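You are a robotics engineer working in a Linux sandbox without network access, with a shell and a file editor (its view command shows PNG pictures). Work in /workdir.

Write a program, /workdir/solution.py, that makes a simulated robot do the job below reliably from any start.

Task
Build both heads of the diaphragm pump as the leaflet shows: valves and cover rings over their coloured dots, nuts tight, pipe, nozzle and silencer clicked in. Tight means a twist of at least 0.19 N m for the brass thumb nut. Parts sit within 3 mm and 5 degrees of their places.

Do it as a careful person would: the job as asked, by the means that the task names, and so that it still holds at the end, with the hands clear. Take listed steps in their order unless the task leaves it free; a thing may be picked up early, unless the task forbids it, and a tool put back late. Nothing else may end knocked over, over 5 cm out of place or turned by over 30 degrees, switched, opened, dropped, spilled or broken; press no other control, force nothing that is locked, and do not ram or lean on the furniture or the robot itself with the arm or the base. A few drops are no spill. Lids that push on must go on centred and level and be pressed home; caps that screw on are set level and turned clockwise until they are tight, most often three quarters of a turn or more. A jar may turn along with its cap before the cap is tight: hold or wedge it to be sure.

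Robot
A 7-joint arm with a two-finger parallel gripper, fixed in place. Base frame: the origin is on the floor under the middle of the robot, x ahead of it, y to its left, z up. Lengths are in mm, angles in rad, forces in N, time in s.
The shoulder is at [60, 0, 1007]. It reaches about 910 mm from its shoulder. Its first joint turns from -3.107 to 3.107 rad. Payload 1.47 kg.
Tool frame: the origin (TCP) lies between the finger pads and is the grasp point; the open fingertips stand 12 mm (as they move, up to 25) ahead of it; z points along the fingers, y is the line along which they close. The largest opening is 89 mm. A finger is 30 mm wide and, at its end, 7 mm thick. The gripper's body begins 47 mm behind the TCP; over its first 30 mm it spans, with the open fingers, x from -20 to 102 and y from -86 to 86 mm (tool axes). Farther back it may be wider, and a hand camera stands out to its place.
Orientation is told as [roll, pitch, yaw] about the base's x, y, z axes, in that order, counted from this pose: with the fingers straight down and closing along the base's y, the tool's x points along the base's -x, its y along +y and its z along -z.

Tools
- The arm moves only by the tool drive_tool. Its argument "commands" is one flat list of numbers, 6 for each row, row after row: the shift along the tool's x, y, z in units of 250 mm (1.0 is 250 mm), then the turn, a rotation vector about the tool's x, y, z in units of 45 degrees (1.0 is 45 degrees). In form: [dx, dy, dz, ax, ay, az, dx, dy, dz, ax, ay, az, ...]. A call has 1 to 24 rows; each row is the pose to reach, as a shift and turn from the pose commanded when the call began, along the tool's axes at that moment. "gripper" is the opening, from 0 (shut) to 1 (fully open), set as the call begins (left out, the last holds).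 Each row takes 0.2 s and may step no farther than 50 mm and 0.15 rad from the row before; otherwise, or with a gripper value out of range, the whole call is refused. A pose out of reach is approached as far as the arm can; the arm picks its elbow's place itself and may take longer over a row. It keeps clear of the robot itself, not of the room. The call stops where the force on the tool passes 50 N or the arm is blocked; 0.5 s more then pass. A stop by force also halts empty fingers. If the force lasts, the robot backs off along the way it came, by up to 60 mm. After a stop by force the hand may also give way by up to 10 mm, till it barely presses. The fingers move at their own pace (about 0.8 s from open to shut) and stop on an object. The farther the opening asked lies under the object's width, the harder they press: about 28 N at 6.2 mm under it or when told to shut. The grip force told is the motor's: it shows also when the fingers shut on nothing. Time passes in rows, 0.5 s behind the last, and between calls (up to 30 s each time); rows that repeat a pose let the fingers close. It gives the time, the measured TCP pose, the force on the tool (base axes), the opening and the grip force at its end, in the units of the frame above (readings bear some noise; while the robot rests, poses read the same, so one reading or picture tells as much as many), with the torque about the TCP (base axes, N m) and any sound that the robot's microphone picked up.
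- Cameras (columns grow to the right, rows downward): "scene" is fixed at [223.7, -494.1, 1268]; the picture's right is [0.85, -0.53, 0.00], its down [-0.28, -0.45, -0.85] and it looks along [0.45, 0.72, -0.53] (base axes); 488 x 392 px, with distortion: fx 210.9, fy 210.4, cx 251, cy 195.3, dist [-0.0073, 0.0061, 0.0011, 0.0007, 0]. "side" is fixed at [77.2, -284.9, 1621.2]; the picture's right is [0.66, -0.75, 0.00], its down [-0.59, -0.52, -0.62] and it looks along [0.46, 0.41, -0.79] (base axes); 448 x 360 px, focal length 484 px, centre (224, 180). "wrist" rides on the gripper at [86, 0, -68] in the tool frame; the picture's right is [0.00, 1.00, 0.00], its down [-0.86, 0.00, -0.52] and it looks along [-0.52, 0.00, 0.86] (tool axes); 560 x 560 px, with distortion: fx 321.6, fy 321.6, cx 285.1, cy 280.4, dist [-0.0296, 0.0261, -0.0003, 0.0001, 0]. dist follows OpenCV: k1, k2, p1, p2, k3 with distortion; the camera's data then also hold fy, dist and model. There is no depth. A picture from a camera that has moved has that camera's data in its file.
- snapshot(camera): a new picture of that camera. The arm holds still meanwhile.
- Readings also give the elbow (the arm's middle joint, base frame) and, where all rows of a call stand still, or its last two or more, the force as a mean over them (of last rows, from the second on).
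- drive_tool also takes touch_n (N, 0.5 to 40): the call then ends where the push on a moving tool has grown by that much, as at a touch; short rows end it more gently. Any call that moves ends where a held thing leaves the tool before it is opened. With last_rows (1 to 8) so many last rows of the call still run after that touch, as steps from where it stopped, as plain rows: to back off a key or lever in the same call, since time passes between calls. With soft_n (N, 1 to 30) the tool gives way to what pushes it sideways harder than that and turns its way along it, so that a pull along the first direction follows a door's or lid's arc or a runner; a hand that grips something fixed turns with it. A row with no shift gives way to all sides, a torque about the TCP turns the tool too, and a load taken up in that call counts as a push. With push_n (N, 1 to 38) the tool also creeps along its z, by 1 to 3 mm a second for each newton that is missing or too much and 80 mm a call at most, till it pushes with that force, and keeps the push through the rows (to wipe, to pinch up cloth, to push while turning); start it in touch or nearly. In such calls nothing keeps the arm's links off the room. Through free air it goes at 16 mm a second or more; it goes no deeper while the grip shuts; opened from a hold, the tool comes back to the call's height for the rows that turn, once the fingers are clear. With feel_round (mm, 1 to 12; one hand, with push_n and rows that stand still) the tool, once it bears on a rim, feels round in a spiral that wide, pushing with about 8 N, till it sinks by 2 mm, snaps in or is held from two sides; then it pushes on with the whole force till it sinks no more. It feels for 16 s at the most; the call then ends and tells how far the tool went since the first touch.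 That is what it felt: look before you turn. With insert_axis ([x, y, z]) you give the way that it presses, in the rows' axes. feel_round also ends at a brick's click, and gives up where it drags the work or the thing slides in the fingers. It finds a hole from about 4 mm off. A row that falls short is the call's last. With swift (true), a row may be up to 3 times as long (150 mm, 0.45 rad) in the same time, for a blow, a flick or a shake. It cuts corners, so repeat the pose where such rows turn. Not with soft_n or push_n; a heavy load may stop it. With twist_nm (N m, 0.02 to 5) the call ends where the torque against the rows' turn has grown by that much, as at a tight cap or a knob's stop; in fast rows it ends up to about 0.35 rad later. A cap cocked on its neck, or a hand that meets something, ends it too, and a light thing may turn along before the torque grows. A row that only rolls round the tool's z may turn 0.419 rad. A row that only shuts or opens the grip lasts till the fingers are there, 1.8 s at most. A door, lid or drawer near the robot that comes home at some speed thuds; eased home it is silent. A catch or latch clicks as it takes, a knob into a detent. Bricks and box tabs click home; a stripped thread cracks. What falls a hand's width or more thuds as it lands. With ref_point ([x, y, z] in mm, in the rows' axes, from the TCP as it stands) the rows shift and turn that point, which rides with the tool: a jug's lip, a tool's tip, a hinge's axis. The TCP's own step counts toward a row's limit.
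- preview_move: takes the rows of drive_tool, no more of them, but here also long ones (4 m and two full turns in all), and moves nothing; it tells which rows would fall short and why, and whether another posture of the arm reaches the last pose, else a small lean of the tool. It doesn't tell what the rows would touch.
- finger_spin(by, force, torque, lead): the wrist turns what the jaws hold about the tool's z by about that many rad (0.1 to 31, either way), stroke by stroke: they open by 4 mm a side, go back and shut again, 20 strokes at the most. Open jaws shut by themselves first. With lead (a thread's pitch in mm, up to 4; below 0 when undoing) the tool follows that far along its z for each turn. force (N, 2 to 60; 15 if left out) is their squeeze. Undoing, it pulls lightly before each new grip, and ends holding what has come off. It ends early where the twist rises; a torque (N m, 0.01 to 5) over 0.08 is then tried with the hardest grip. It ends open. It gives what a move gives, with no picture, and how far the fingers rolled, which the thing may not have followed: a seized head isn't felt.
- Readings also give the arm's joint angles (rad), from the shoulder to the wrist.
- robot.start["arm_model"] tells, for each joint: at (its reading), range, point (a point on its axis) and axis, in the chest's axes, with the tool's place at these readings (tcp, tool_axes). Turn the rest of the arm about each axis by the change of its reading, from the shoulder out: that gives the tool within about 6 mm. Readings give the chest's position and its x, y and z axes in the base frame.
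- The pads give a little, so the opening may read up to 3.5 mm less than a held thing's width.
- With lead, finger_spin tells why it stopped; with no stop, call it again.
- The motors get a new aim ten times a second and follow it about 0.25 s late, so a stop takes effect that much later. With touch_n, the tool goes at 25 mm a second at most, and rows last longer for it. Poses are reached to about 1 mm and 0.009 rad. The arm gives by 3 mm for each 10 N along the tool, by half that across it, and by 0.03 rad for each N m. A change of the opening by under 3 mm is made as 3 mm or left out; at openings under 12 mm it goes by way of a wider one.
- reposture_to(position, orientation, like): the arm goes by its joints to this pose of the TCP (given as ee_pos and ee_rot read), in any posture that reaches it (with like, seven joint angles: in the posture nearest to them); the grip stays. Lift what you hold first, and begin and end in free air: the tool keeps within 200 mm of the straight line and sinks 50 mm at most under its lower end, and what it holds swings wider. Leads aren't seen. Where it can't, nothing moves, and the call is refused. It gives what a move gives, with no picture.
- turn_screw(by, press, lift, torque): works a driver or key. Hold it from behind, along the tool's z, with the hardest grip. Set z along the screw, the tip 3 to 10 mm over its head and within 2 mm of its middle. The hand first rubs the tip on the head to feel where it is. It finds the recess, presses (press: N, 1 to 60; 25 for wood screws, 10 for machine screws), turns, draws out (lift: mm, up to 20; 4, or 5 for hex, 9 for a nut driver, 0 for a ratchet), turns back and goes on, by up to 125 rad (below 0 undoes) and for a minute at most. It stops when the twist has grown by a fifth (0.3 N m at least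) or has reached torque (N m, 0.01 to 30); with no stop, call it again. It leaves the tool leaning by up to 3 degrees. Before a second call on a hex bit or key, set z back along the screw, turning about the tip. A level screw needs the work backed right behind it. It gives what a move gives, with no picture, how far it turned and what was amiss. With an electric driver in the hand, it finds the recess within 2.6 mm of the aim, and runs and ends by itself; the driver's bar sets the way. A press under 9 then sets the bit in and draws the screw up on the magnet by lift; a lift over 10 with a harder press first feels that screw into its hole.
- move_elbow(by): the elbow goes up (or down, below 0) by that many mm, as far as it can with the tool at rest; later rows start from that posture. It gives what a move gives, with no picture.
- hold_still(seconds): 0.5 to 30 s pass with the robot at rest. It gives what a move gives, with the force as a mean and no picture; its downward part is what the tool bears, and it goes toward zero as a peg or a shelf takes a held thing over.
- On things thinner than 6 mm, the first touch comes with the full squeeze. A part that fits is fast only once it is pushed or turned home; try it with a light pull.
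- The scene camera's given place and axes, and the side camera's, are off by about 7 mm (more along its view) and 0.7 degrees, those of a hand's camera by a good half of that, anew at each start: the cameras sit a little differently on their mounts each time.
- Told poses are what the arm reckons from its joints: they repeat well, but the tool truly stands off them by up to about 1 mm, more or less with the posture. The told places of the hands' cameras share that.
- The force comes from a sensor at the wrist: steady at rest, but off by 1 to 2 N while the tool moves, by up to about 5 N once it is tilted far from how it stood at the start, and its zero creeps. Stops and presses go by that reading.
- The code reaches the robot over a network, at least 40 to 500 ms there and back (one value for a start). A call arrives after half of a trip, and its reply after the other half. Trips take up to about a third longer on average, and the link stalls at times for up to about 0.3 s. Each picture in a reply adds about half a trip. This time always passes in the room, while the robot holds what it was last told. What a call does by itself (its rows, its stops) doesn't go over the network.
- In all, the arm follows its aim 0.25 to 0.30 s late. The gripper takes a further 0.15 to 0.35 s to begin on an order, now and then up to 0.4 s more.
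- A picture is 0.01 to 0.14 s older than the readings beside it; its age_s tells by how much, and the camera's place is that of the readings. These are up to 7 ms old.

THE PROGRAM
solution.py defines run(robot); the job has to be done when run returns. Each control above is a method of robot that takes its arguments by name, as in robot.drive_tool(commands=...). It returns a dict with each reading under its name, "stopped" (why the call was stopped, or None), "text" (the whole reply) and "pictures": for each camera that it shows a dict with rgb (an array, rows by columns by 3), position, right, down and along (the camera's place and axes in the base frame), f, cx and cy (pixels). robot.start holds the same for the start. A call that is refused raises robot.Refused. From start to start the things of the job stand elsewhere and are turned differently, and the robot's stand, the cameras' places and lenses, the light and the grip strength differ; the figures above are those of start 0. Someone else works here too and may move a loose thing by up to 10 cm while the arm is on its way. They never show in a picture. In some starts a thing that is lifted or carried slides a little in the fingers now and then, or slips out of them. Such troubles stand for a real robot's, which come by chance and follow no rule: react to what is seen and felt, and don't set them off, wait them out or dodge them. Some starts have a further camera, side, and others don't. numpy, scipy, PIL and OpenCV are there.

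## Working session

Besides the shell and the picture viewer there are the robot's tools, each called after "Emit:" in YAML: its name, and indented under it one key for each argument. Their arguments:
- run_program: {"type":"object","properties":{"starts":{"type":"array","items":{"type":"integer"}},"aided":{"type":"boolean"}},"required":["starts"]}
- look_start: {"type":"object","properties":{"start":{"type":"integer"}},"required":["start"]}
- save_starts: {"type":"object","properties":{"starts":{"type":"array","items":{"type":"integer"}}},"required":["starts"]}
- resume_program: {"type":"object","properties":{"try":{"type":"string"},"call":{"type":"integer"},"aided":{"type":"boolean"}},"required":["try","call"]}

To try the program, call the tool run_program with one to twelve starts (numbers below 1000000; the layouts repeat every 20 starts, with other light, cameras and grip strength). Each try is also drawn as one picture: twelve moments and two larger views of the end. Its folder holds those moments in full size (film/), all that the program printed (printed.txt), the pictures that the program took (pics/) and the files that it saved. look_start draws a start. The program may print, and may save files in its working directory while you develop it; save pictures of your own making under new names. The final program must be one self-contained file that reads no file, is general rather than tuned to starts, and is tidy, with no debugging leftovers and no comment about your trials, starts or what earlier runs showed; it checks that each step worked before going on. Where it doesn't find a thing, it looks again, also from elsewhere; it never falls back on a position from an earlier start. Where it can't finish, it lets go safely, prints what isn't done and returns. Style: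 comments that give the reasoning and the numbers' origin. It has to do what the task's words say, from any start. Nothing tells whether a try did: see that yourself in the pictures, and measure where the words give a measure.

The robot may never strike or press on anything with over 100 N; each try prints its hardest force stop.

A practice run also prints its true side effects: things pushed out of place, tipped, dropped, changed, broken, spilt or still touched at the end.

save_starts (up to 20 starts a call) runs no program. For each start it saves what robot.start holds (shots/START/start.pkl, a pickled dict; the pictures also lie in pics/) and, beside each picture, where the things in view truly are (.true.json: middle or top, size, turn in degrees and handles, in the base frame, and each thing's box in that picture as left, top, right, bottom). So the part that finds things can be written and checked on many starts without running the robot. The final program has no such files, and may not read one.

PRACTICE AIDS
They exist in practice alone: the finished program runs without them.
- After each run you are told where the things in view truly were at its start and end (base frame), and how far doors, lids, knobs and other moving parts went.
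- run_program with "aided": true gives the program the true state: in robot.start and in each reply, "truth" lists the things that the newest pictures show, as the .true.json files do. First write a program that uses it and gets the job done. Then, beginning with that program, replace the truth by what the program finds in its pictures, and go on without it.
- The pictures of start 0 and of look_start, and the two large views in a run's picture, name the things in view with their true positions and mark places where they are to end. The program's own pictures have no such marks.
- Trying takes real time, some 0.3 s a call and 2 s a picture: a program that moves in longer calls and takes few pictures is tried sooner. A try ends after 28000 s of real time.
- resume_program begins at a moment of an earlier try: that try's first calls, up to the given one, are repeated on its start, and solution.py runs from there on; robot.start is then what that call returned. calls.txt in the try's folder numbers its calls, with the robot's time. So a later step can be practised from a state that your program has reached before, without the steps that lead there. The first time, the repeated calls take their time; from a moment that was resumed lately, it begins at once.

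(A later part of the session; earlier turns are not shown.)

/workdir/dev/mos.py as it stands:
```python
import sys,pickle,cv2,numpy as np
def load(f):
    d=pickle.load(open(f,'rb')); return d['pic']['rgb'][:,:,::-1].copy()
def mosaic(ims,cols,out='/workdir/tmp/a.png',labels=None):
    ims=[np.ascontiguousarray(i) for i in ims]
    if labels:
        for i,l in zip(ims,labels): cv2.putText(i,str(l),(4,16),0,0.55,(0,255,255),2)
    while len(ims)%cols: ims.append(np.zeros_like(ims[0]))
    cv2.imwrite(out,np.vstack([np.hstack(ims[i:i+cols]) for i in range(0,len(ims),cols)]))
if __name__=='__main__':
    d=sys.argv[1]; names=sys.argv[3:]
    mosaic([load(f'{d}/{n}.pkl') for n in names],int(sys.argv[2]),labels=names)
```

```bash
cd /workdir; grep -v "drive\|candidate\|  find\|case?" runs/016_start61/log.txt | cut -c1-220
```

```text
[27] TROUBLE the crankcase was not found
[72] calibrated [ 0.49 -2.52 -2.51] [ 468.81 -107.8   719.85] 9.704 0.942
[72]    leaflet [(array([ 615., -101.]), 0.66)]
[72] map [('blue c', [491.0, -326.0]), ('silver', [477.0, -224.0]), ('valve ', [322.0, -261.0]), ('valve ', [303.0, -89.0]), ('thumb ', [297.0, 168.0]), ('thumb ', [607.0, 150.0]), ('thumb ', [654.0, 243.0]), ('thumb ', 
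[72] ASIDE silver cover [ 477.07 -224.01] [ 520. -220.] 2.367
[73]    elbow [ 1.77 -0.16 -1.66  2.15 -0.65  1.27  2.28] out of reach, approached as far as the arm can: row 1
[78] seen silver cover [-0.24 -1.09  0.   -0.    0.   -0.1 ] 0.851 346 grip [-1.57  0.    0.  ] 68
[85] gripped [ 0.13  0.62  0.88  0.   -0.    0.06] 0.813 56.0 [-0.8 -0.2  0.4]
[87] closed [ 0.03 -0.14  0.    0.   -0.    0.05] 0.836
[90]    elbow [ 1.33 -0.38 -1.73  2.11 -0.45  1.01 -0.03] 
[91] TROUBLE a move was stopped: stopped in row 5: the held thing left the tool; the commanded pose is now the measured one
[120]    leaflet [(array([ 615., -101.]), 0.61), (array([944., 417.]), 0.81), (array([ 945., -371.]), 0.74)]
[120] map [('blue c', [491.0, -326.0]), ('silver', [491.0, -237.0]), ('valve ', [303.0, -88.0]), ('valve ', [322.0, -261.0]), ('thumb ', [296.0, 168.0]), ('thumb ', [654.0, 243.0]), ('thumb ', [608.0, 150.0]), ('thumb ',
[120] PART diaphragm [-55.    0.   66.2] 1.85 220.2
[121]    elbow [ 2.35 -0.22 -1.59  1.88 -0.36  0.73  0.24] 
[126] seen diaphragm [0.2  0.37 0.   0.   0.   0.  ] 0.856 146 grip [1.57 0.   0.  ] 38
[133] gripped [-0.11 -0.66  1.2   0.   -0.    0.  ] 0.835 25.9 [-0.1 -0.1 -0.1]
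[135] closed [-0.07  0.1   0.   -0.   -0.    0.  ] 0.805
[138]    elbow [ 2.63 -0.3  -2.16  1.98 -0.29  1.02  0.61] out of reach, approached as far as the arm can: row 1
[142] in hand [-0.43 -0.01  0.17] [ 0.   -0.87  0.  ] 0.792 85
[142] pump [-0.36  0.14  0.51 -0.    0.    0.08] 0.873 314
[142] guide [ 0.  0.  0. -0.  0.  0.] 0.873 314
[145] entered [ 0.06 -0.62  8.66] [ 0.1 -0.4  0.4]
[146] lowered [-0.24 -0.12 -0.04] [ 0.4 -0.5  0.7]
[150] pump [-0.44  0.16  0.26 -0.   -0.    0.12] 0.881 328
[150] guide [-0.  0.  0. -0. -0. -0.] 0.881 328
[150] SEATED diaphragm [-0.08 -0.13] 0.466 0.967 126
[150] PART diaphragm [55.   0.  66.2] 1.718 299.0
[152]    elbow [ 2.66  0.23 -2.97  2.5   0.04  0.87  0.8 ] out of reach, approached as far as the arm can: row 1
[157] seen diaphragm [0.45 0.41 0.   0.   0.   0.  ] 0.877 146 grip [1.57 0.   0.  ] 38
[164] gripped [ 0.   -0.49  0.69  0.   -0.   -0.  ] 0.885 25.6 [-0.3 -0.2 -0.1]
[166] closed [ 0.62  0.02  0.    0.   -0.   -0.  ] 0.856
[169]    elbow [ 2.88 -0.38 -2.29  1.86 -0.32  1.04  0.2 ] out of reach, approached as far as the arm can: row 1
[173] in hand [ 0.28 -0.01  2.58] [ 0.01  0.54 -0.  ] 0.725 88
[173] pump [-0.58  0.13  0.45  0.    0.    0.12] 0.906 380
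[173] guide [-0.04 -0.02  0.   -0.    0.    0.03] 0.936 243
[177] entered [ 0.27 -0.63  7.75] [ 0.3 -0.2  0. ]
[178] lowered [ 0.67 -0.43  0.45] [0.  0.  0.8]
[182] pump [-0.57 -0.04  0.54 -0.    0.    0.13] 0.912 427
[182] guide [-0.05 -0.02  0.   -0.    0.    0.02] 0.914 281
[182] SEATED diaphragm [ 0.19 -0.32] 0.11 0.96 125
[182] PART valve block [-55.    0.   66.2] 1.892 354.7
[184]    elbow [ 2.2  -0.13 -2.39  2.14 -0.11  0.91  1.01] out of reach, approached as far as the arm can: row 1
[189] seen valve block [-0.44  0.36  0.   -0.    0.   -0.02] 0.891 234 grip [1.57 0.   0.  ] 68
[194] gripped [ 0.11 -0.33  0.53 -0.    0.   -0.02] 0.885 56.0 [0.1 0.3 0.2]
[196] closed [ 0.31 -0.03 -0.   -0.    0.    0.01] 0.842
[199]    elbow [ 1.9   1.01 -2.32  2.77  0.7   1.28  0.64] out of reach, approached as far as the arm can: row 1
[203] in hand [ 0.09  0.01 -0.03] [-0.02  0.11 -0.01] 0.854 206
[203] pump [-0.59 -0.23 -0.01  0.   -0.    0.03] 0.931 406
[203] guide [ 0.07  0.02 -0.   -0.    0.    0.04] 0.892 231
[205] entered [ 0.1  0.5 58. ] [0.  0.3 0.2]
[207] lowered [-0.5  0.1  0.5] [-0.1 -0.3  1.2]
[211] pump [-0.21  0.23  0.15  0.   -0.   -0.03] 0.918 346
[211] guide [ 0.09  0.03  0.   -0.    0.    0.04] 0.916 201
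[211] SEATED valve block [-0.17 -0.37] 0.056 0.923 199
[211] PART valve block [55.   0.  66.2] 0.814 405.9
[213]    elbow [ 1.99  0.31 -2.33  2.49  0.29  0.9   0.86] out of reach, approached as far as the arm can: row 1
[218] seen valve block [-0.08  1.06  0.    0.    0.   -0.09] 0.953 234 grip [1.57 0.   0.  ] 68
[225] gripped [ 0.25 -0.17  0.57 -0.   -0.   -0.03] 0.831 56.0 [-0.7  0.   0.5]
[227] closed [ 0.39  0.17 -0.   -0.    0.   -0.02] 0.896
[230]    elbow [ 1.78  0.29 -2.57  2.5   0.2   0.9   0.55] out of reach, approached as far as the arm can: row 1
[234] in hand [ 0.05 -0.01  0.11] [-0.01  0.19  0.  ] 0.832 207
[234] pump [-0.41 -0.08  0.06  0.    0.    0.24] 0.819 408
[234] guide [ 0.02  0.03  0.    0.    0.   -0.07] 0.838 158
[238] entered [-0.08  0.48 58.09] [ 0.4 -0.2 -0.2]
[240] lowered [ 0.82 -0.02  0.59] [0.7 0.4 2. ]
[244] pump [-0.32  0.13  0.27  0.   -0.    0.31] 0.839 278
[244] guide [ 0.04 -0.1   0.    0.    0.   -0.15] 0.919 129
[244] SEATED valve block [ 0.36 -0.03] -0.081 0.89 191
[244] PART red valve [-41.    0.   80.7] 1.308 462.3
[246]    elbow [ 1.96 -0.19 -2.14  2.14 -0.19  0.91  1.33] out of reach, approached as far as the arm can: row 1
[251] seen red valve [-0.03  0.22 -0.    0.    0.   -0.  ] 0.988 81 grip [1.57 0.   0.  ] 26
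[258] gripped [ 0.01  0.38 -0.37  0.    0.   -0.  ] 0.912 14.1 [ 0.  -0.1 -0.3]
[260] closed [ 0.48  0.13 -0.    0.   -0.   -0.  ] 0.903
[263]    elbow [ 0.72 -0.56 -0.42  2.69 -0.26  0.99  0.25] out of reach, approached as far as the arm can: row 1
[267] in hand [-1.1  -0.01  0.66] [ 0.01 -1.57  0.  ] 0.952 51
[267] pump [-0.25 -0.25  0.35  0.   -0.    0.23] 0.763 523
[267] guide [-0.02 -0.18 -0.   -0.   -0.    0.49] 0.845 159
[271] entered [0.56 0.79 6.91] [-0.9  0.3  2.6]
[272] lowered [0.36 0.99 6.71] [0.  0.2 0.3]
[273] felt [-0.64  1.19 -1.19] [0.  0.  0.8]
[277] pump [-0.45 -0.08  0.44  0.   -0.    0.11] 0.81 521
[277] guide [-0.27 -0.31 -0.    0.   -0.    0.45] 0.878 147
[277] SEATED red valve [ 0.08 -0.06] -0.274 0.934 48
[277] PART red valve [69.   0.  80.7] 1.32 520.9
[279]    elbow [ 0.2  -0.22 -0.48  2.46 -0.17  0.87  1.24] out of reach, approached as far as the arm can: row 1
[284] seen red valve [-0.65  0.7   0.   -0.   -0.    0.  ] 0.001 81 grip [1.57 0.   0.  ] 26
[284] TROUBLE the red valve is no longer where it was seen
[313]    leaflet [(array([ 615., -101.]), 0.7), (array([945., 264.]), 0.68)]
[313] map [('blue c', [491.0, -326.0]), ('silver', [491.0, -237.0]), ('thumb ', [654.0, 243.0]), ('thumb ', [607.0, 150.0]), ('thumb ', [401.0, 251.0]), ('thumb ', [296.0, 168.0]), ('green ', [336.0, 188.0]), ('green ', 
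[313] PART red valve [69.   0.  80.7] 1.7 578.5
[314]    elbow [ 2.44 -0.6  -1.33  1.93 -0.88  0.94  0.57] 
[319] seen red valve [ 0.62  0.19 -0.    0.    0.   -0.  ] 0.962 81 grip [1.57 0.   0.  ] 26
[325] gripped [-0.07  0.24 -0.18  0.   -0.   -0.  ] 0.899 14.1 [-0.2 -0.3 -0.1]
[327] closed [-0.04  0.16 -0.    0.   -0.   -0.  ] 0.748
[330]    elbow [ 0.74 -1.07 -0.91  2.7  -0.79  1.36 -0.13] 
[334] in hand [-1.04  0.02  1.49] [-0.   -1.47 -0.  ] 0.921 51
[334] pump [-0.23 -0.29  0.72 -0.    0.   -0.09] 0.802 470
[334] guide [ 0.32 -0.11 -0.   -0.    0.   -0.16] 0.89 155
[337] entered [0.31 0.45 6.48] [-1.   1.2  2.8]
[338] lowered [-0.29  0.45 -1.42] [-0.5  0.5  0.1]
[342] pump [-0.57 -0.42  0.46  0.    0.   -0.08] 0.76 553
[342] guide [ 0.1  -0.69 -0.   -0.    0.   -0.48] 0.835 158
[342] SEATED red valve [ 0.23 -0.18] -0.443 0.937 48
[342] PART green valve [41.   0.  80.7] 2.676 653.4
[344]    elbow [ 2.02 -0.24 -2.16  2.08 -0.27  0.94  1.41] out of reach, approached as far as the arm can: row 1
[349] seen green valve [ 0.64  0.9  -0.    0.    0.   -0.  ] 0.932 81 grip [1.57 0.   0.  ] 26
[356] gripped [-0.04  0.11  0.    0.   -0.    0.  ] 0.872 14.1 [ 0.  -0.2 -0.2]
[358] closed [-0.06 -0.1  -0.    0.    0.   -0.  ] 0.609
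[361]    elbow [ 2.95  0.24 -2.48  2.41  0.18  0.94  0.08] out of reach, approached as far as the arm can: row 1
[365] in hand [ 0.75  0.13 -1.51] [-0.03  1.11  0.  ] 0.644 49
[365] pump [-0.22 -0.25  0.32 -0.    0.   -0.18] 0.762 447
[365] guide [ 0.19 -0.14 -0.   -0.   -0.   -0.29] 0.792 125
[368] entered [-0.18 -0.01  5.44] [ 0.2  0.  -0.1]
[369] lowered [-0.08 -0.11  1.84] [-0.2  0.4  0.5]
[370] felt [-1.98 -0.31  1.54] [ 0.5  0.  -0.1]
[377] pressed False 0.1 [-3.4 -0.1 15.8]
[381] RETRY 1.644
[385] in hand [-1.16  0.07  1.83] [-0.01 -1.66  0.  ] 0.842 50
[385] pump [-0.49 -0.15  0.59  0.   -0.   -0.06] 0.814 448
[385] guide [-0.52  0.07 -0.    0.   -0.    0.07] 0.779 114
[389] entered [ 0.24 -0.49  7.33] [0.  0.  0.2]
[390] felt [ 0.84 -0.39 -0.37] [-0.1  0.   0.6]
[394] pump [-0.02 -0.09  0.46 -0.    0.   -0.22] 0.731 434
[394] guide [ 0.21 -0.04 -0.    0.   -0.    0.05] 0.815 104
[394] SEATED green valve [ 0.12 -0.26] -0.509 0.86 46
[394] PART green valve [-69.    0.   80.7] 2.677 743.4
[396]    elbow [ 2.16 -0.07 -2.37  2.19 -0.07  0.89 -0.34] out of reach, approached as far as the arm can: row 1
[401] seen green valve [-0.68  0.52 -0.    0.    0.   -0.  ] 0.737 81 grip [1.57 0.   0.  ] 26
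[407] gripped [ 0.    0.27 -0.24  0.    0.   -0.  ] 0.78 14.1 [-0.2 -0.2 -0.5]
[409] closed [ 0.22  0.29 -0.    0.    0.   -0.  ] 0.767
[412]    elbow [ 2.94  0.53 -2.39  2.57  0.43  1.02 -0.28] out of reach, approached as far as the arm can: row 1
[416] in hand [ 0.96 -0.03 -1.7 ] [ 0.   1.4 -0. ] 0.681 47
[416] pump [-0.88 -0.38  0.33  0.   -0.   -0.24] 0.762 420
[416] guide [-0.26  0.01 -0.    0.   -0.    0.43] 0.937 114
[420] entered [ 0.34 -0.09  5.43] [0.2 0.2 0.3]
[421] lowered [ 0.34 -0.19  1.63] [0.1 0.4 0.6]
[422] felt [-1.16 -0.29  1.53] [0.5 0.5 1. ]
[428] pressed False -0.3 [-2.8  1.  15.8]
[437] pump [-0.73 -0.21  0.22  0.    0.   -0.17] 0.763 395
[437] guide [-0.38 -0.18 -0.    0.   -0.    0.05] 0.93 91
[437] SEATED green valve [-0.    0.22] 0.437 0.917 48
[437] PART silver cover [55.   0.  90.2] 1.548 815.9
[439]    elbow [ 2.62  0.28 -2.96  2.54  0.06  0.88 -0.55] out of reach, approached as far as the arm can: row 1
[444] seen silver cover [ 0.36 -0.92  0.   -0.   -0.    0.19] 0.798 346 grip [-1.57  0.    0.  ] 68
[449] gripped [-0.1   0.53  0.74 -0.   -0.   -0.12] 0.796 56.0 [-1.2  0.1 -0.3]
[451] closed [ 0.17 -0.18  0.   -0.   -0.    0.16] 0.793
[454]    elbow [ 2.07 -0.17 -2.55  2.07 -0.12  0.93  0.61] out of reach, approached as far as the arm can: row 1
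[459] in hand [ 0.01 -0.02  4.06] [-0.   -0.07 -0.12] 0.811 319
[459] pump [-0.44 -0.    1.11  0.    0.   -0.17] 0.8 443
[459] guide [ 0.15  0.08 -0.    0.    0.    0.05] 0.902 96
[463] entered [-0.46  0.12 34.08] [-0.3 -0.2 -0.3]
[465] lowered [ 0.24 -0.08 -0.32] [-0.8 -0.6  6.3]
[471] pump [-0.73 -0.01  0.77  0.    0.   -0.03] 0.801 375
[471] guide [ 0.51  0.11 -0.    0.    0.   -0.05] 0.966 99
[471] SEATED silver cover [0.25 0.08] -0.443 0.925 304
[471] PART blue cover [-55.    0.   90.2] 1.367 876.4
[473]    elbow [ 1.97 -0.18 -2.15  2.14 -0.19  0.9  -1.8 ] out of reach, approached as far as the arm can: row 1
[478] seen blue cover [ 0.18 -1.06  0.    0.    0.   -0.04] 0.922 346 grip [-1.57  0.    0.  ] 68
[483] gripped [-0.09  0.54  0.77  0.    0.   -0.01] 0.867 56.0 [ 0.2 -0.5 -0.4]
[485] closed [-0.36 -0.11  0.   -0.   -0.    0.02] 0.84
[488]    elbow [ 1.95 -0.35 -2.53  1.86 -0.24  1.   -0.11] out of reach, approached as far as the arm can: row 1
[492] in hand [-0.05 -0.03  0.06] [ 0.    0.05 -0.05] 0.821 318
[492] pump [-0.09  0.03  0.47  0.    0.    0.15] 0.763 451
[492] guide [-0.32 -0.16 -0.    0.   -0.   -0.24] 0.966 63
[496] entered [ 0.04  0.   33.02] [ 0.  -0.5 -0.1]
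[498] lowered [0.14 0.4  0.32] [-0.1  0.   0.4]
[502] pump [ 0.22  0.08  0.13  0.   -0.   -0.08] 0.874 308
[502] guide [-0.58 -0.1  -0.    0.   -0.   -0.02] 0.93 53
[502] SEATED blue cover [0.34 0.11] 0.372 0.958 306
[502] PART thumb nut [-55.  -35.5 118.2] 1.115 932.8
[504]    elbow [ 2.38  0.24 -2.71  2.5   0.14  0.86 -2.17] out of reach, approached as far as the arm can: row 1
[509] seen thumb nut [ 0.62  0.29 -0.   -0.   -0.    0.  ] 0.833 80 grip [1.57 0.   0.  ] 37
[514] gripped [-0.13  0.09  0.33 -0.   -0.   -0.  ] 0.78 24.0 [-0.8 -0.1 -0.2]
[516] closed [ 0.02  0.21 -0.   -0.   -0.    0.  ] 0.873
[519]    elbow [ 2.93 -0.44 -2.57  1.72 -0.27  1.06 -1.13] out of reach, approached as far as the arm can: row 1
[523] in hand [ 0.25 -0.04 -0.14] [ 0.01  0.51 -0.  ] 0.853 68
[523] pump [ 0.15  0.15  0.76 -0.   -0.    0.12] 0.867 628
[523] guide [-0.12 -0.3  -0.    0.    0.   -0.18] 0.764 96
[527] entered [-0.61  0.06  5.88] [-0.6 -0.1  0. ]
[531] pump [ 0.15  0.33  0.53 -0.   -0.    0.06] 0.846 763
[531] guide [ 0.25  0.08 -0.    0.    0.    0.32] 0.514 96
[531] SEATED thumb nut [-0.26 -0.45] 6.849 0.872 80
[531] PART thumb nut [ 55.   35.5 118.2] 1.061 981.3
[532]    elbow [ 2.15  0.23 -2.57  2.39  0.15  0.97 -0.16] out of reach, approached as far as the arm can: row 1
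[535] TROUBLE a pose was out of reach
[564]    leaflet [(array([ 615., -101.]), 0.67), (array([626.,  31.]), 0.34)]
[564] map [('thumb ', [297.0, 168.0]), ('thumb ', [654.0, 243.0]), ('thumb ', [400.0, 251.0])] 1036.4 109.0
[564] PART thumb nut [ 55.   35.5 118.2] 1.061 1036.4
[565]    elbow [ 2.04 -0.39 -0.93  2.12 -0.52  0.77  0.37] 
[570] seen thumb nut [-0.05  0.67 -0.   -0.   -0.   -0.  ] 0.938 80 grip [1.57 0.   0.  ] 37
[577] gripped [-0.06 -0.15  0.5  -0.    0.    0.  ] 0.875 24.8 [-0.2  0.6 -0.1]
[579] closed [ 0.01  0.2  -0.   -0.    0.   -0.  ] 0.889
[582]    elbow [ 0.89 -0.58 -0.26  2.72 -0.17  0.99  0.24] out of reach, approached as far as the arm can: row 1
[586] in hand [ 0.35  0.   -0.16] [0.  0.7 0. ] 0.903 72
[586] pump [-1.02 -0.22 -0.01  0.    0.    0.07] 0.794 495
[586] guide [-0.15 -0.2   0.    0.   -0.   -0.04] 0.95 40
[590] entered [ 0.48 -0.44  6.78] [ 0.3 -0.9  0.8]
[594] pump [-0.66 -0.23 -0.27 -0.    0.    0.06] 0.835 516
[594] guide [-0.18 -0.39 -0.    0.   -0.   -0.04] 0.959 49
[594] SEATED thumb nut [0.13 0.07] 6.223 0.85 80
[594] PART thumb nut [ 55.  -35.5 118.2] 1.061 1095.7
[595]    elbow [ 0.55  0.04 -0.69  2.14  0.03  0.98 -0.07] out of reach, approached as far as the arm can: row 1
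[600] seen thumb nut [-0.3   1.06 -0.   -0.    0.   -0.  ] 0.938 80 grip [1.57 0.   0.  ] 37
[606] gripped [ 0.04  0.08 -0.03 -0.    0.   -0.  ] 0.9 24.8 [-0.5  0.1 -0.2]
[608] closed [ 0.84  0.13 -0.   -0.    0.    0.  ] 0.89
[614] in hand [-0.04  0.01  0.03] [-0.   -0.01 -0.  ] 0.822 68
[614] pump [-0.49 -0.01  0.42 -0.    0.    0.06] 0.78 504
[614] guide [-0.31  0.15  0.   -0.   -0.    0.15] 0.772 79
[618] entered [-0.64 -0.83  5.35] [-0.8 -1.1 -1.2]
[622] pump [-0.73 -0.1   0.2  -0.    0.    0.09] 0.858 638
[622] guide [-0.31 -0.14  0.    0.   -0.    0.14] 0.809 84
[622] SEATED thumb nut [-0.27 -0.36] 5.635 0.9 80
[622] PART thumb nut [-55.   35.5 118.2] 1.061 1140.7
[623]    elbow [ 0.46  0.15 -0.77  2.05  0.13  0.99 -0.02] out of reach, approached as far as the arm can: row 1
[628] seen thumb nut [-0.39  0.79 -0.   -0.   -0.    0.  ] 0.913 80 grip [1.57 0.   0.  ] 37
[635] gripped [ 0.08 -0.09  0.49 -0.   -0.   -0.  ] 0.875 24.8 [-1.   0.4 -0.6]
[637] closed [ 0.49  0.15 -0.   -0.    0.   -0.  ] 0.89
[640]    elbow [ 0.47  0.65 -0.12  1.3   0.07  1.19  0.09] out of reach, approached as far as the arm can: row 1
[644] in hand [ 0.09  0.03 -0.03] [-0.01  0.25 -0.  ] 0.859 72
[644] pump [-0.21 -0.08  0.59 -0.    0.    0.03] 0.768 701
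[644] guide [-0.27 -0.01  0.    0.   -0.    0.08] 0.702 47
[646] entered [ 0.05 -0.33  8.41] [-0.9  0.1  0.1]
[647] felt [-0.65 -0.93  5.61] [0.4 0.6 0.9]
[651] pump [-0.21 -0.3   0.62 -0.   -0.    0.01] 0.811 693
[651] guide [-0.    0.01  0.    0.    0.    0.02] 0.744 43
[651] SEATED thumb nut [-0.55 -0.62] 6.007 0.925 80
[651] PART pipe [  0.    0.  118.2] 0.036 1194.2
[652]    elbow [ 0.16 -0.36 -0.39  2.52 -0.14  0.94  0.22] out of reach, approached as far as the arm can: row 1
[657] seen pipe [ 2.45 -0.17  0.   -0.   -0.    0.03] 0.788 164 grip [0. 0. 0.] 24
[664] gripped [ 0.   -0.22  0.52 -0.   -0.   -0.31] 0.721 11.5 [-0.5  0.8 -0.4]
[666] closed [0.22 0.62 0.   0.   0.   0.97] 0.753
[672] in hand [-0.5  -0.29  1.09] [ 0.04 -0.57 -0.1 ] 0.711 81
[672] pump [-0.35 -0.37  0.16  0.    0.    0.23] 0.707 543
[672] guide [ 0.09  0.32 -0.   -0.    0.    0.01] 1.0 24
[672] guide [-0.04  0.04 -0.   -0.   -0.   -0.2 ] 0.927 219
[676] entered [ 0.84 -0.01 12.37] [-0.1  0.2  1.1]
[677] felt [-1.86 -0.31 -0.33] [-0.6  0.2  0.8]
[686] pressed False -0.5 [-1.5  1.2 16.8]
[714] pressed True -1.5 [-2.6  0.  34.9]
[723] pump [-0.83 -0.26  0.53 -0.    0.   -0.28] 0.734 628
[723] guide [-0.17  0.04 -0.    0.   -0.    0.08] 0.953 108
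[723] guide [ 0.08  0.01 -0.   -0.   -0.   -0.04] 0.947 204
[723] SEATED pipe [-0.25  0.08] 2.924 0.788 164
[723] TROUBLE the pipe is not home
[752]    leaflet [(array([ 615., -101.]), 0.64), (array([944., 412.]), 0.83), (array([ 945., -388.]), 0.74), (array([624.,  31.]), 0.26)]
[752] map [] 1345.1 122.926
[752] TROUBLE no pipe was found
[781]    leaflet [(array([ 615., -101.]), 0.66), (array([944., 263.]), 0.67), (array([625.,  31.]), 0.29)]
[781] map [] 1396.1 132.699
[781] TROUBLE no pipe was found
```

```bash
cd /workdir; grep -v "candidate\|  find" runs/016_start78/log.txt | cut -c1-260 | tail -32
```

```text
[1]    drive 2 {} [ 109.9  447.1 1087.8] [-0.1 -0.1 -0.1] 88.8 [ 0.04  1.8  -1.68] 
[3]    drive 1 {'gripper': 0.0} [ 211.2  361.1 1087.3] [ 0.1  0.6 -0.5] 0.0 [0.28 2.09 1.72] 
[4]    drive 2 {} [ 211.1  361.7 1087.8] [ 0.2  0.5 -0.4] 0.0 [0.29 2.08 1.72] 
[7]    drive 8 {} [ 324.96  146.23 1086.86] [-0.4  0.4 -0.2] 0.0 [0.   2.29 1.87] 
[10]    drive 18 {} [ 345.79  -97.71 1086.71] [ 0.2  0.3 -0.2] 0.0 [-0.68  2.24 -0.41] 
[13]    drive 6 {} [ 325.84 -288.42 1087.32] [ 0.1  0.6 -0.1] 0.0 [-0.69  2.   -0.42] 
[16]    drive 10 {} [ 565.51 -269.31 1086.47] [ 0.   0.9 -0.3] 0.0 [-1.03  1.87  0.78] 
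[19]    drive 8 {} [ 631.74  -29.66 1087.78] [ 0.1  0.6 -0.4] 0.0 [-1.08  1.88  0.78] 
[22]    drive 8 {} [ 589.16  214.43 1089.06] [ 0.1  0.7 -0.2] 0.0 [-1.11  1.89  0.76] 
[25]    drive 8 {} [ 449.38  418.33 1089.05] [0.7 0.4 0. ] 0.0 [-1.15  1.88  0.76] 
[27]    case? [640. 272.] -43.365 [0.92 0.86 0.   0.   0.   0.86 0.74 0.7 ]
[28]    drive 1 {'gripper': 1.0} [ 449.71  418.06 1088.9 ] [ 0.3  0.3 -0.2] 88.8 [-1.15  1.88  0.76] 
[29]    drive 12 {} [655.21 241.36 956.9 ] [ 0.2 -0.5  0.2] 88.8 [-1.26  1.   -1.26] 
[32]    drive 7 {} [604.79 307.72 924.39] [ 0.   0.1 -0.2] 88.8 [-1.45  1.33 -1.23] 
[35]    drive 17 {} [666.58 288.5  929.25] [-0.3  0.  -0.1] 88.8 [-1.57  0.94  0.42] 
[38]    drive 17 {} [643.11 224.11 932.73] [ 0.  -0.1 -0.1] 88.8 [-1.51  1.34  2.35] 
[41]    drive 7 {} [629.62 279.15 930.76] [ 0.  -0.1 -0.3] 88.8 [-1.58  1.13  2.27] out of reach, approached as far as the arm can: row 5 (row 5: joint 1 at its end (1 is at the shoulder); short by 12.0 mm and 0.105 rad)
[41] TROUBLE a pose was out of reach
[44]    drive 5 {} [627.86 276.96 945.3 ] [ 0.   0.3 -0.3] 88.8 [-1.57  1.12  2.25] out of reach, approached as far as the arm can: row 1 (row 1: joint 1 at its end (1 is at the shoulder); short by 25.0 mm and 0.0 rad)
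[44] TROUBLE a pose was out of reach
[47]    drive 5 {} [625.95 274.76 958.18] [-0.1  0.2 -0.1] 88.8 [-1.56  1.11  2.25] out of reach, approached as far as the arm can: row 1 (row 1: joint 1 at its end (1 is at the shoulder); short by 22.0 mm and 0.0 rad)
[47] TROUBLE a pose was out of reach
```

```bash
cd /workdir; cat dev/off.py; cat > tmp/j.py <<'E'
import sys; sys.path.insert(0,'/workdir/dev')
import pickle, numpy as np
np.set_printoptions(precision=2,suppress=True,linewidth=250)
f=open(sys.argv[1]+'/rec.pkl','rb'); i=0
a,b=int(sys.argv[2]),int(sys.argv[3])
while True:
    try: n,kw,o=pickle.load(f)
    except EOFError: break
    if i==0 and a==0: print(o['arm_model'])
    if a<=i<=b and n not in('snapshot','hold_still'): print(i,n[:6],np.array(o['ee_pos']).round(),np.array(o['ee_rot']),np.array(o['joint angles']),np.array(o['elbow']).round())
    i+=1
E
python3 tmp/j.py runs/016_start78 0 50
```

```text
import glob,pickle,sys,os,cv2,numpy as np
np.set_printoptions(precision=2,suppress=True,linewidth=200)
sys.path.insert(0,'/workdir/dev')
from mos import mosaic
def log(*a): pass
def extra(r): return ''
def overlay(*a,**k): pass
for _f in sorted(glob.glob('/workdir/src/*.py')): exec(compile(open(_f).read(),_f,'exec'))
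def rundir(n): return glob.glob(f'/workdir/runs/{int(n):03d}_*')[0]
def loadrec(n):
    out=[]; f=open(rundir(n)+'/rec.pkl','rb')
    while True:
        try: out.append(pickle.load(f))
        except EOFError: return out
def picof(rec,i):
    p=dict(rec[i][2]['pictures']['wrist']); p['rgb']=cv2.imdecode(p['rgb'],1); return p
def viewof(rec,i,corr=np.eye(4)):
    j=i
    while 'finger_gap' not in rec[j][2]: j-=1
    return View(picof(rec,i),rec[j][2]['finger_gap'],corr)
def draw(view,items,k=3,box=None,size=None):
    im=cv2.resize(view.rgb.astype('uint8')[:,:,::-1],None,fx=k,fy=k,interpolation=cv2.INTER_CUBIC)
    for it in items:
        for u in view.edges_of(*it)[1]: cv2.circle(im,tuple(int(a) for a in (u+.5)*k),1,(255,0,255),-1)
    if box: x,y,w=[int(k*b) for b in box]; im=im[max(y,0):y+w,max(x,0):x+w]
    return cv2.resize(im,(size,size),interpolation=cv2.INTER_AREA) if size else im
D=np.array([1,1,1,57.3,57.3,57.3])
def loadrun(d):
    out=[]; f=open(glob.glob('/workdir/runs/'+d)[0]+'/rec.pkl','rb')
    while True:
        try: out.append(pickle.load(f))
        except EOFError: return out
def survey_views(s):
    rec=loadrun((f'0[01][09]_start{s}' if s<40 else f'015_start{s}')); return [viewof(rec,i) for i,r in enumerate(rec) if r[0]=='snapshot']
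{'at': [1.4214, -0.09879, 0.0363, 1.84045, 0.00332, 1.40028, -1.6818], 'range': [[-3.05433, 3.05433], [-2.02458, 2.05949], [-3.05433, 3.05433], [-0.05236, 3.15905], [-3.05433, 3.05433], [-1.65806, 3.10669], [-3.05433, 3.05433]], 'point': [[60.0, 0.0, 0.0], [60.0, 0.0, 0.0], [55.7, -28.6, 291.6], [61.6, 23.4, 296.7], [101.2, 371.8, 314.8], [101.2, 371.8, 314.8], [109.9, 447.3, 217.8]], 'axis': [[0.0, 0.0, 1.0], [-0.9888, 0.1489, 0.0], [-0.0147, -0.0975, 0.9951], [-0.9936, 0.1131, -0.0036], [0.1121, 0.979, -0.1702], [-0.9935, 0.1137, -0.0002], [0.0002, -0.0006, -1.0]], 'slides': [False, False, False, False, False, False, False], 'tcp': [109.9, 447.2, 68.0], 'tool_axes': [[-1.0, 0.0029, -0.0002], [0.0029, 1.0, -0.0006], [0.0002, -0.0006, -1.0]]}
0 start [ 110.  447. 1075.] [ 0.  0. -0.] [ 1.42 -0.1   0.04  1.84  0.    1.4  -1.68] [  62.   23. 1304.]
1 drive_ [ 110.  447. 1088.] [ 0.  0. -0.] [ 1.42 -0.1   0.04  1.8   0.    1.44 -1.68] [  62.   24. 1304.]
2 repost [ 211.  361. 1087.] [-0.01  0.54  2.92] [ 1.15 -0.32  0.28  2.09 -0.46  1.41  1.72] [  28.  -35. 1301.]
3 drive_ [ 211.  361. 1087.] [-0.    0.54  2.92] [ 1.15 -0.32  0.28  2.09 -0.46  1.41  1.72] [  28.  -35. 1301.]
4 drive_ [ 211.  362. 1088.] [0.01 0.54 2.92] [ 1.15 -0.31  0.29  2.08 -0.46  1.42  1.72] [  29.  -32. 1301.]
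7 drive_ [ 324.  146. 1086.] [0.   0.54 2.23] [ 0.92 -0.58  0.    2.29 -0.51  1.58  1.87] [ -11.  -92. 1281.]
10 drive_ [ 345.  -97. 1086.] [-0.    0.54 -2.05] [ 1.3  -1.77 -0.68  2.24 -0.79  1.89 -0.41] [  14. -294.  989.]
13 drive_ [ 325. -288. 1086.] [ 0.    0.54 -2.57] [ 1.08 -1.77 -0.69  2.   -1.03  1.98 -0.42] [ -50. -276.  988.]
16 drive_ [ 564. -269. 1086.] [0.   0.53 2.65] [ 1.49 -1.33 -1.03  1.87 -1.54  1.62  0.78] [  82. -281. 1104.]
19 drive_ [ 631.  -29. 1087.] [0.   0.54 3.09] [ 1.88 -1.25 -1.08  1.88 -1.48  1.54  0.78] [ 186. -243. 1123.]
22 drive_ [ 588.  215. 1088.] [-0.    0.54 -2.75] [ 2.27 -1.18 -1.11  1.89 -1.42  1.45  0.76] [ 264. -171. 1140.]
25 drive_ [ 448.  419. 1088.] [-0.01  0.54 -2.32] [ 2.67 -1.11 -1.15  1.88 -1.35  1.39  0.76] [ 307.  -71. 1157.]
28 drive_ [ 448.  418. 1088.] [-0.01  0.54 -2.33] [ 2.67 -1.11 -1.15  1.88 -1.35  1.39  0.76] [ 307.  -71. 1157.]
29 drive_ [654. 242. 956.] [-0.    0.55 -1.1 ] [ 2.78 -1.47 -1.26  1.   -1.1   1.76 -1.26] [ 349.  -56. 1053.]
32 drive_ [604. 308. 924.] [ 0.   -0.1  -0.79] [ 2.91 -1.29 -1.45  1.33 -1.42  1.78 -1.23] [ 345.  -14. 1093.]
35 drive_ [665. 289. 928.] [ 0.  -0.  -2.7] [ 3.05 -1.27 -1.57  0.94 -1.33  1.76  0.42] [ 343.   26. 1095.]
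38 drive_ [642. 224. 932.] [-0.   -0.1   1.69] [ 2.67 -1.24 -1.51  1.34 -1.19  1.62  2.35] [ 330.  -78. 1105.]
41 drive_ [628. 279. 930.] [0.   0.31 1.89] [ 3.06 -1.22 -1.58  1.13 -1.49  1.92  2.27] [ 339.   30. 1107.]
44 drive_ [627. 277. 944.] [0.   0.31 1.89] [ 3.06 -1.2  -1.57  1.12 -1.47  1.94  2.25] [ 336.   30. 1114.]
47 drive_ [625. 275. 957.] [0.   0.31 1.89] [ 3.06 -1.18 -1.56  1.11 -1.46  1.95  2.25] [ 334.   31. 1120.]
```

```bash
cd /workdir; grep -v "candidate\|  find\|case?\|elbow" runs/016_start69/log.txt | cut -c1-200 | grep -B14 -A3 "TROUBLE the fingers"; grep -v "drive\|candidate\|  find\|case?\|elbow\|pump\|guide" runs/016_start69/log.txt | cut -c1-120 | grep "entered\|lowered\|felt\|pressed\|RETRY\|SEATED\|ASIDE\|hand"
```

```text
[74] guide [-0.01  0.   -0.   -0.    0.    0.  ] 0.852 364
[74] SEATED diaphragm [ 0.14 -0.09] 0.389 0.896 130
[74] PART diaphragm [-55.    0.   66.2] 1.704 151.9
[75]    drive 2 {} [498.13 116.83 898.33] [ 0.1 -0.5 -0.2] 32.1 [-1.89  2.23  0.06] 
[77]    drive 1 {'gripper': 0.42696629213483145} [498.23 116.73 898.33] [ 0.2 -0.4 -0.4] 37.9 [-1.89  2.23  0.06] 
[78]    drive 8 {} [459.13 383.33 897.63] [ 0.3 -0.3 -0.3] 37.9 [-2.02  1.75  0.59] 
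[79]    drive 7 {'touch_n': 6.0} [459.73 383.13 797.63] [ 0.  -0.2 -0.1] 37.9 [-2.07  1.82  0.74] 
[81] seen diaphragm [ 0.53  0.5   0.    0.   -0.   -0.  ] 0.89 146 grip [1.57 0.   0.  ] 38
[82]    drive 3 {'touch_n': 4.5} [458.74 383.55 780.08] [ 0.2  0.  -0.2] 37.9 [-2.09  1.82  0.75] 
[83]    drive 2 {'touch_n': 4.5} [458.64 383.55 780.28] [ 0.2  0.  -0.2] 37.9 [-2.09  1.82  0.74] 
[84]    drive 2 {'touch_n': 4.5} [458.64 382.85 780.68] [ 0.4  0.5 -0.1] 37.9 [-2.09  1.83  0.75] 
[85]    drive 5 {'touch_n': 4.5} [458.54 383.45 768.38] [ 0.  -0.3 -0.4] 37.9 [-2.09  1.81  0.76] 
[88]    drive 1 {'gripper': 0.0} [458.77 383.11 769.65] [-0.2 -0.8  3.1] 0.0 [-2.09  1.81  0.76] 
[88] gripped [ 0.01 -0.31  0.34  0.   -0.   -0.  ] 0.882 0.0 [-0.2 -0.8  3.1]
[88] TROUBLE the fingers missed the diaphragm
[91]    drive 9 {} [ 459.1   383.47 1086.37] [ 0.2  0.  -0.5] 0.0 [-1.78  1.28  0.55] 
[93]    drive 1 {'gripper': 0.0} [ 136.2   336.47 1085.17] [ 0.5  0.  -0.2] 0.0 [0.41 2.21 1.66] 
[94]    drive 2 {} [ 138.5   337.37 1087.27] [-0.1  0.3 -0.3] 0.0 [0.41 2.2  1.65] 
[65] in hand [-0.58 -0.    0.5 ] [ 0.   -0.92  0.  ] 0.793 89
[69] entered [0.09 0.15 8.32] [2.4 0.6 0.5]
[70] lowered [ 0.39  0.65 -0.08] [0.5 0.3 0.2]
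[74] SEATED diaphragm [ 0.14 -0.09] 0.389 0.896 130
[139] in hand [-0.3   0.01  0.05] [ 0.01 -0.58  0.  ] 0.669 87
[143] entered [ 0.47 -0.72  9.12] [-0.1 -0.5  1.3]
[144] felt [1.17 1.28 0.32] [-0.4  1.   2. ]
[148] SEATED diaphragm [ 0.38 -0.26] -0.141 0.872 127
[171] in hand [-0.12  0.01 -0.17] [ 0.02 -0.51  0.03] 0.687 205
[174] entered [ 0.75 -0.94 61.01] [ 1.4 -2.8  0.4]
[175] felt [ 0.85 -1.84 -0.69] [1.7 2.5 5.5]
[182] SEATED valve block [-0.22  0.13] -0.165 0.792 184
[205] in hand [-0.27 -0.02 -0.18] [ 0.   -0.58 -0.09] 0.71 207
[208] entered [-0.25  0.09 57.92] [ 0.1 -0.2 -0.2]
[210] lowered [0.25 0.19 0.12] [ 0.1 -0.2  1.1]
[214] SEATED valve block [-0.45 -0.29] -0.442 0.853 197
[234] in hand [-1.65  0.07  0.95] [-0.02 -2.27  0.  ] 0.922 50
[238] entered [0.01 0.07 7.35] [-0.3 -0.2 -0.2]
[239] felt [-0.69 -2.53  0.05] [-0.6  0.3  0.4]
[243] SEATED red valve [-0.33 -0.08] 0.565 0.708 48
[264] in hand [-1.37  0.07  0.48] [-0.01 -1.93  0.  ] 0.905 47
[268] entered [-0.3  -0.3   6.01] [-0.1  0.   0.2]
[269] felt [-1.3  -0.8  -0.99] [0.1 0.  0.4]
[273] SEATED red valve [-0.19  0.02] 0.419 0.667 48
[293] in hand [-1.09  0.06  0.51] [-0.01 -1.47 -0.  ] 0.891 49
[297] entered [ 0.4  -0.27  6.56] [-1.2 -0.6  2.8]
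[298] lowered [ 0.5  -0.27  6.16] [ 0.  -0.3 -0.1]
[299] felt [-0.5  -0.47 -2.04] [ 0.  -0.5  0.4]
[303] SEATED green valve [-0.02 -0.43] -1.061 0.86 46
[324] in hand [-1.37 -0.22  0.92] [ 0.02 -1.87 -0.  ] 0.991 49
[327] entered [-0.88 -0.26  6.08] [-0.1 -0.2  0. ]
[328] lowered [-0.88 -0.26 -1.72] [-0.6  0.4  2.7]
[332] SEATED green valve [-0.12 -0.51] -0.733 0.815 46
[332] ASIDE blue cover [ 542.54 -175.32] [ 540. -140.] 0.347
[378] in hand [-0.18  0.03 -0.02] [ 0.01 -0.   -0.05] 0.803 318
[382] entered [ 0.06 -0.13 33.51] [ 0.2 -0.4  0.2]
[384] lowered [ 0.06 -0.43  0.21] [-0.6  0.   1.7]
[388] SEATED blue cover [-0.03 -0.01] -0.166 0.963 289
[388] ASIDE silver cover [ 393.37 -112.03] [ 500. -140.] 0.331
[431] in hand [-0.17  0.01  0.02] [-0.02 -0.03 -0.01] 0.813 318
[435] entered [-0.68 -0.59 33.62] [ 0.3  0.1 -0.1]
[437] lowered [-0.68 -0.29  0.02] [-0.1 -0.2  0.9]
[441] SEATED silver cover [0.64 0.06] -0.973 0.845 305
[463] in hand [ 0.13 -0.01 -0.14] [0.  0.3 0. ] 0.89 73
[467] entered [-0.08  0.02  5.98] [ 0.1 -0.1 -0.3]
[471] SEATED thumb nut [ 0.23 -0.13] 5.137 0.847 80
[489] in hand [ 0.11 -0.02 -0.17] [-0.    0.21 -0.  ] 0.969 66
[493] entered [ 0.5  -0.76  8.31] [-0.2 -0.9  0.2]
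[494] felt [-0.2  -1.36  5.11] [ 0.4 -0.2  1.2]
[498] SEATED thumb nut [-0.07  0.02] 5.693 1.0 80
[519] in hand [ 0.29  0.01 -0.57] [-0.    0.57  0.  ] 0.922 74
[523] entered [ 0.44 -0.24  8.34] [ 0.4 -0.1  1.3]
[524] felt [ 0.24 -0.94  5.74] [0.4 0.2 0.9]
[528] SEATED thumb nut [-0.16 -0.07] 5.494 1.0 80
[549] in hand [-0.11  0.03  0.08] [-0.01 -0.23  0.  ] 0.958 72
[552] entered [-0.04 -0.4   7.71] [-0.2 -0.3  0.7]
[556] SEATED thumb nut [-0.35 -0.24] 6.123 0.988 80
[577] in hand [-1.34 -0.14  2.01] [ 0.04 -1.56 -0.06] 0.819 79
[579] entered [-0.23  0.48 10.97] [0.4 0.4 1.2]
[580] felt [ 1.37 -1.12 -0.43] [-1.  -0.3  0.6]
[590] pressed False -2.8 [-3.9 -1.3 16.3]
[619] pressed True -1.7 [-3.2 -0.4 35.1]
[628] SEATED pipe [-0.56 -0.33] 3.712 0.699 164
```

```bash
cd /workdir; grep -v "candidate\|  find\|case?" runs/016_start73/log.txt | cut -c1-200 | grep -B7 -A22 "TROUBLE a move" | grep -v "drive [0-9]* {} \[.* 108[0-9]\." ; grep "PART\|SEATED" runs/016_start73/log.txt | tail -12
```

```text
[114]    drive 2 {'touch_n': 4.5} [ 378.51 -223.5   774.18] [-0.1 -0.2  0.5] 67.6 [-2.54  2.54  0.05] 
[115]    drive 8 {'touch_n': 4.5} [ 377.01 -223.8   747.38] [-0.2 -0.2  0.6] 67.6 [-2.66  2.54  0.14] 
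[118]    drive 1 {'gripper': 0.0} [ 376.91 -223.68  747.48] [-0.1 -0.4  0.5] 56.0 [-2.66  2.54  0.14] 
[118] gripped [ 0.05 -0.44  0.58 -0.    0.    0.04] 0.889 56.0 [-0.1 -0.4  0.5]
[120] closed [-0.53  0.05  0.   -0.    0.    0.06] 0.805
[121]    drive 3 {} [ 376.5  -223.47  752.99] [-0.3 -0.3 -0.9] 56.0 [-2.64  2.55  0.12] 
[122]    drive 5 {} [ 376.7  -222.97  900.39] [ 0.2 -0.9  0.6] 21.6 [-2.59  2.45 -0.19] stopped in row 5: the held thing left the tool
[122] TROUBLE a move was stopped: stopped in row 5: the held thing left the tool; the commanded pose is now the measured one
[127]    drive 1 {'gripper': 0.0} [ 137.69  336.78 1088.33] [ 0.  -0.6  1. ] 0.0 [0.41 2.21 1.66] 
[151]    leaflet [(array([706., -10.]), 0.73), (array([722., 127.]), 0.49)]
[151] map [('blue c', [557.0, -363.0]), ('silver', [587.0, -248.0]), ('valve ', [434.0, -352.0]), ('valve ', [362.0, -241.0]), ('thumb ', [396.0, 29.0]), ('thumb ', [406.0, 130.0]), ('thumb ', [432.0,
[151] PART valve block [55.   0.  66.2] 0.866 253.9
[152]    elbow [ 2.03 -0.39 -0.93  2.12 -0.52  0.76  0.37] 
[153]    drive 1 {'gripper': 0.7640449438202247} [ 354.02  435.99 1086.93] [ 0.  -0.5  0.5] 68.0 [-0.93  2.12  0.37] 
[154]    drive 19 {} [ 365.02 -240.61  892.03] [ 0.2 -0.1  0.3] 68.4 [-1.31  2.37  0.88] 
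[155]    drive 7 {'touch_n': 6.0} [ 362.62 -241.31  790.73] [ 0.1 -0.4  0.7] 68.0 [-1.62  2.44  0.95] 
[157] seen valve block [-0.57  0.23  0.    0.    0.   -0.47] 0.948 234 grip [1.57 0.   0.  ] 68
[158]    drive 3 {'touch_n': 4.5} [ 361.29 -241.86  773.13] [ 0.1 -0.1  0.7] 68.0 [-1.68  2.44  0.98] 
[159]    drive 2 {'touch_n': 4.5} [ 361.99 -241.26  773.23] [-0.1 -0.3  0.4] 68.0 [-1.68  2.45  1.  ] 
[160]    drive 8 {'touch_n': 4.5} [ 361.79 -241.16  748.03] [ 0.1 -0.3  0.6] 68.0 [-1.76  2.44  1.01] 
[163]    drive 1 {'gripper': 0.0} [ 361.84 -241.2   748.2 ] [-0.7 -0.1  1.8] 56.0 [-1.76  2.44  1.01] 
--
[430]    drive 5 {'touch_n': 4.5} [405.22 129.47 752.57] [-0.7 -0.5  1.5] 36.4 [-0.18  2.62  0.05] 
[433]    drive 1 {'gripper': 0.0} [405.23 129.58 752.73] [-0.9 -0.5  1.7] 24.8 [-0.18  2.62  0.05] 
[433] gripped [-0.02 -0.66  0.93  0.    0.   -0.  ] 0.844 24.8 [-0.9 -0.5  1.7]
[435] closed [ 0.06  0.29 -0.   -0.   -0.   -0.  ] 0.736
[436]    drive 3 {} [405.19 129.43 758.17] [-0.8 -0.4  1.1] 24.8 [-0.19  2.62  0.06] 
[437]    drive 5 {} [404.89 129.53 911.07] [-0.7 -0.6  1.1] 24.8 [-0.24  2.49  0.17] 
[438]    drive 5 {} [463.69  32.53 909.47] [-0.9 -0.6  1.6] 0.0 [-0.38  2.37  0.07] heard: thud | stopped in row 4: the held thing left the tool
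[438] TROUBLE a move was stopped: stopped in row 4: the held thing left the tool; the commanded pose is now the measured one
[443]    drive 1 {'gripper': 0.0} [ 280.15  352.22 1089.02] [-0.8 -1.1  2.1] 0.0 [0.47 2.02 1.68] 
[467]    leaflet [(array([705., -10.]), 0.73), (array([183., 450.]), 0.27)]
[467] map [('thumb ', [431.0, 208.0]), ('thumb ', [484.0, 199.0]), ('thumb ', [496.0, 175.0])] 777.0 83.738
[467] PART thumb nut [ 55.  -35.5 118.2] 1.061 777.0
[468]    elbow [ 2.37 -0.22 -1.6   1.88 -0.36  0.74  0.24] 
[469]    drive 1 {'gripper': 0.4157303370786517} [ 530.48  367.16 1086.99] [-0.8 -1.2  2.1] 36.8 [-1.61  1.88  0.24] 
[470]    drive 8 {} [429.98 209.56 902.09] [-0.7 -0.5  1.6] 36.8 [-1.33  2.3   0.51] 
[471]    drive 7 {'touch_n': 6.0} [431.88 206.16 785.09] [-0.7 -0.8  1.8] 36.8 [-2.1   2.38  0.68] 
[473] seen thumb nut [-0.15  0.73 -0.   -0.    0.   -0.  ] 0.863 80 grip [1.57 0.   0.  ] 37
[474]    drive 3 {'touch_n': 4.5} [429.6  207.65 767.29] [-0.7 -0.7  2.1] 36.8 [-2.17  2.37  0.73] 
[475]    drive 2 {'touch_n': 4.5} [431.4  206.45 768.39] [-0.7 -0.7  1.7] 36.8 [-2.16  2.38  0.73] 
[476]    drive 2 {'touch_n': 4.5} [430.7  207.45 767.49] [-0.5 -0.9  1.6] 36.8 [-2.17  2.38  0.73] 
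[477]    drive 5 {'touch_n': 4.5} [430.4  207.95 752.09] [-0.6 -0.8  1.8] 36.8 [-2.23  2.37  0.78] 
[392] SEATED blue cover [0.64 0.06] 0.087 0.961 307
[392] PART thumb nut [-55.  -35.5 118.2] 2.079 668.2
[422] SEATED thumb nut [0.09 0.06] 6.314 0.9 80
[422] PART thumb nut [ 55.  -35.5 118.2] 1.061 717.5
[467] PART thumb nut [ 55.  -35.5 118.2] 1.061 777.0
[497] SEATED thumb nut [0.16 0.2 ] 6.737 0.875 80
[497] PART thumb nut [ 55.   35.5 118.2] 6.594 831.9
[525] SEATED thumb nut [0.04 0.14] 6.991 0.913 80
[525] PART thumb nut [-55.   35.5 118.2] 1.558 874.8
[553] SEATED thumb nut [-0.02 -0.01] -1.212 0.162 80
[553] PART pipe [  0.    0.  118.2] 0.07 913.9
[661] SEATED pipe [0.01 0.06] 3.94 0.87 164
```

```bash
cd /workdir; sed -n '/^\[467\]/,/^\[553\] PART/p' runs/016_start73/log.txt | grep -v "drive\|elbow\|case?" | cut -c1-200; ls runs/016_start73/ | head -30
```

```text
[467]    leaflet [(array([705., -10.]), 0.73), (array([183., 450.]), 0.27)]
[467]   find thumb nut
[467]    candidate [431.29 207.51] -0.0 1.679
[467]    candidate [483.62 198.78] -0.0 1.676
[467]    candidate [495.62 175.23] 0.0 1.517
[467] map [('thumb ', [431.0, 208.0]), ('thumb ', [484.0, 199.0]), ('thumb ', [496.0, 175.0])] 777.0 83.738
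[467] PART thumb nut [ 55.  -35.5 118.2] 1.061 777.0
[473] seen thumb nut [-0.15  0.73 -0.   -0.    0.   -0.  ] 0.863 80 grip [1.57 0.   0.  ] 37
[480] gripped [ 0.24 -0.02  0.47 -0.   -0.    0.  ] 0.788 24.1 [-0.8 -0.8  1.9]
[482] closed [ 0.25 -0.05 -0.   -0.    0.    0.  ] 0.868
[489] in hand [ 0.2  -0.01 -0.07] [-0.    0.42  0.  ] 0.856 68
[489] pump [ 0.65  0.58  0.09 -0.    0.   -0.27] 0.799 541
[489] guide [-0.2  -0.65 -0.   -0.   -0.    0.09] 0.853 55
[493] entered [-0.55 -0.19  6.48] [-0.8 -1.1  0.6]
[497] pump [ 0.63  0.4  -0.24 -0.    0.   -0.23] 0.842 579
[497] guide [-0.1  -0.68 -0.    0.   -0.    0.09] 0.7 50
[497] SEATED thumb nut [0.16 0.2 ] 6.737 0.875 80
[497] PART thumb nut [ 55.   35.5 118.2] 6.594 831.9
[503] seen thumb nut [ 0.9  0.3  0.   0.   0.  -0. ] 0.938 80 grip [1.57 0.   0.  ] 31
[510] gripped [ 0.01 -0.24  0.54 -0.    0.   -0.  ] 0.863 24.1 [-0.6 -0.7  2. ]
[512] closed [ 0.28  0.27 -0.   -0.    0.   -0.  ] 0.838
[519] in hand [ 0.33 -0.06 -0.12] [ 0.    0.66 -0.  ] 0.882 68
[519] pump [ 0.58 -0.18 -0.12 -0.    0.    0.01] 0.792 631
[519] guide [ 0.02 -0.1   0.   -0.    0.    0.14] 0.887 53
[521] entered [-0.25 -0.03  6.67] [-1.1  0.2  1.2]
[525] pump [ 0.35 -0.34 -0.26 -0.    0.   -0.04] 0.786 716
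[525] guide [-0.09 -0.14  0.   -0.   -0.    0.11] 0.797 50
[525] SEATED thumb nut [0.04 0.14] 6.991 0.913 80
[525] PART thumb nut [-55.   35.5 118.2] 1.558 874.8
[531] seen thumb nut [-0.69 -1.04 -0.   -0.    0.   -0.  ] 0.779 80 grip [1.57 0.   0.  ] 37
[536] gripped [-0.01  0.51 -0.67 -0.    0.   -0.  ] 0.643 24.8 [-0.8 -0.7  1.8]
[538] closed [ 0.01  0.03 -0.   -0.    0.   -0.  ] 0.503
[545] in hand [-0.25 -0.03 10.1 ] [-0.   -0.54  0.  ] 0.616 78
[545] pump [ 1.07 -0.15  0.35 -0.    0.   -0.19] 0.681 488
[545] guide [-0.22  0.05 -0.   -0.   -0.   -0.03] 0.98 32
[549] entered [-0.27  0.16  5.78] [0.  0.3 0.3]
[553] pump [ 1.38  0.04 -0.14 -0.    0.   -0.18] 0.717 601
[553] guide [-0.52  0.09  0.   -0.   -0.    0.  ] 0.922 51
[553] SEATED thumb nut [-0.02 -0.01] -1.212 0.162 80
[553] PART pipe [  0.    0.  118.2] 0.07 913.9
calls.txt
film
film.png
log.txt
o0124_trouble.jpg
o0422_seated.jpg
o0440_trouble.jpg
o0497_seated.jpg
o0525_seated.jpg
o0553_seated.jpg
o0661_seated.jpg
o0663_trouble.jpg
o0692_trouble.jpg
o0721_trouble.jpg
pics
printed.txt
rec.pkl
solution.py
```

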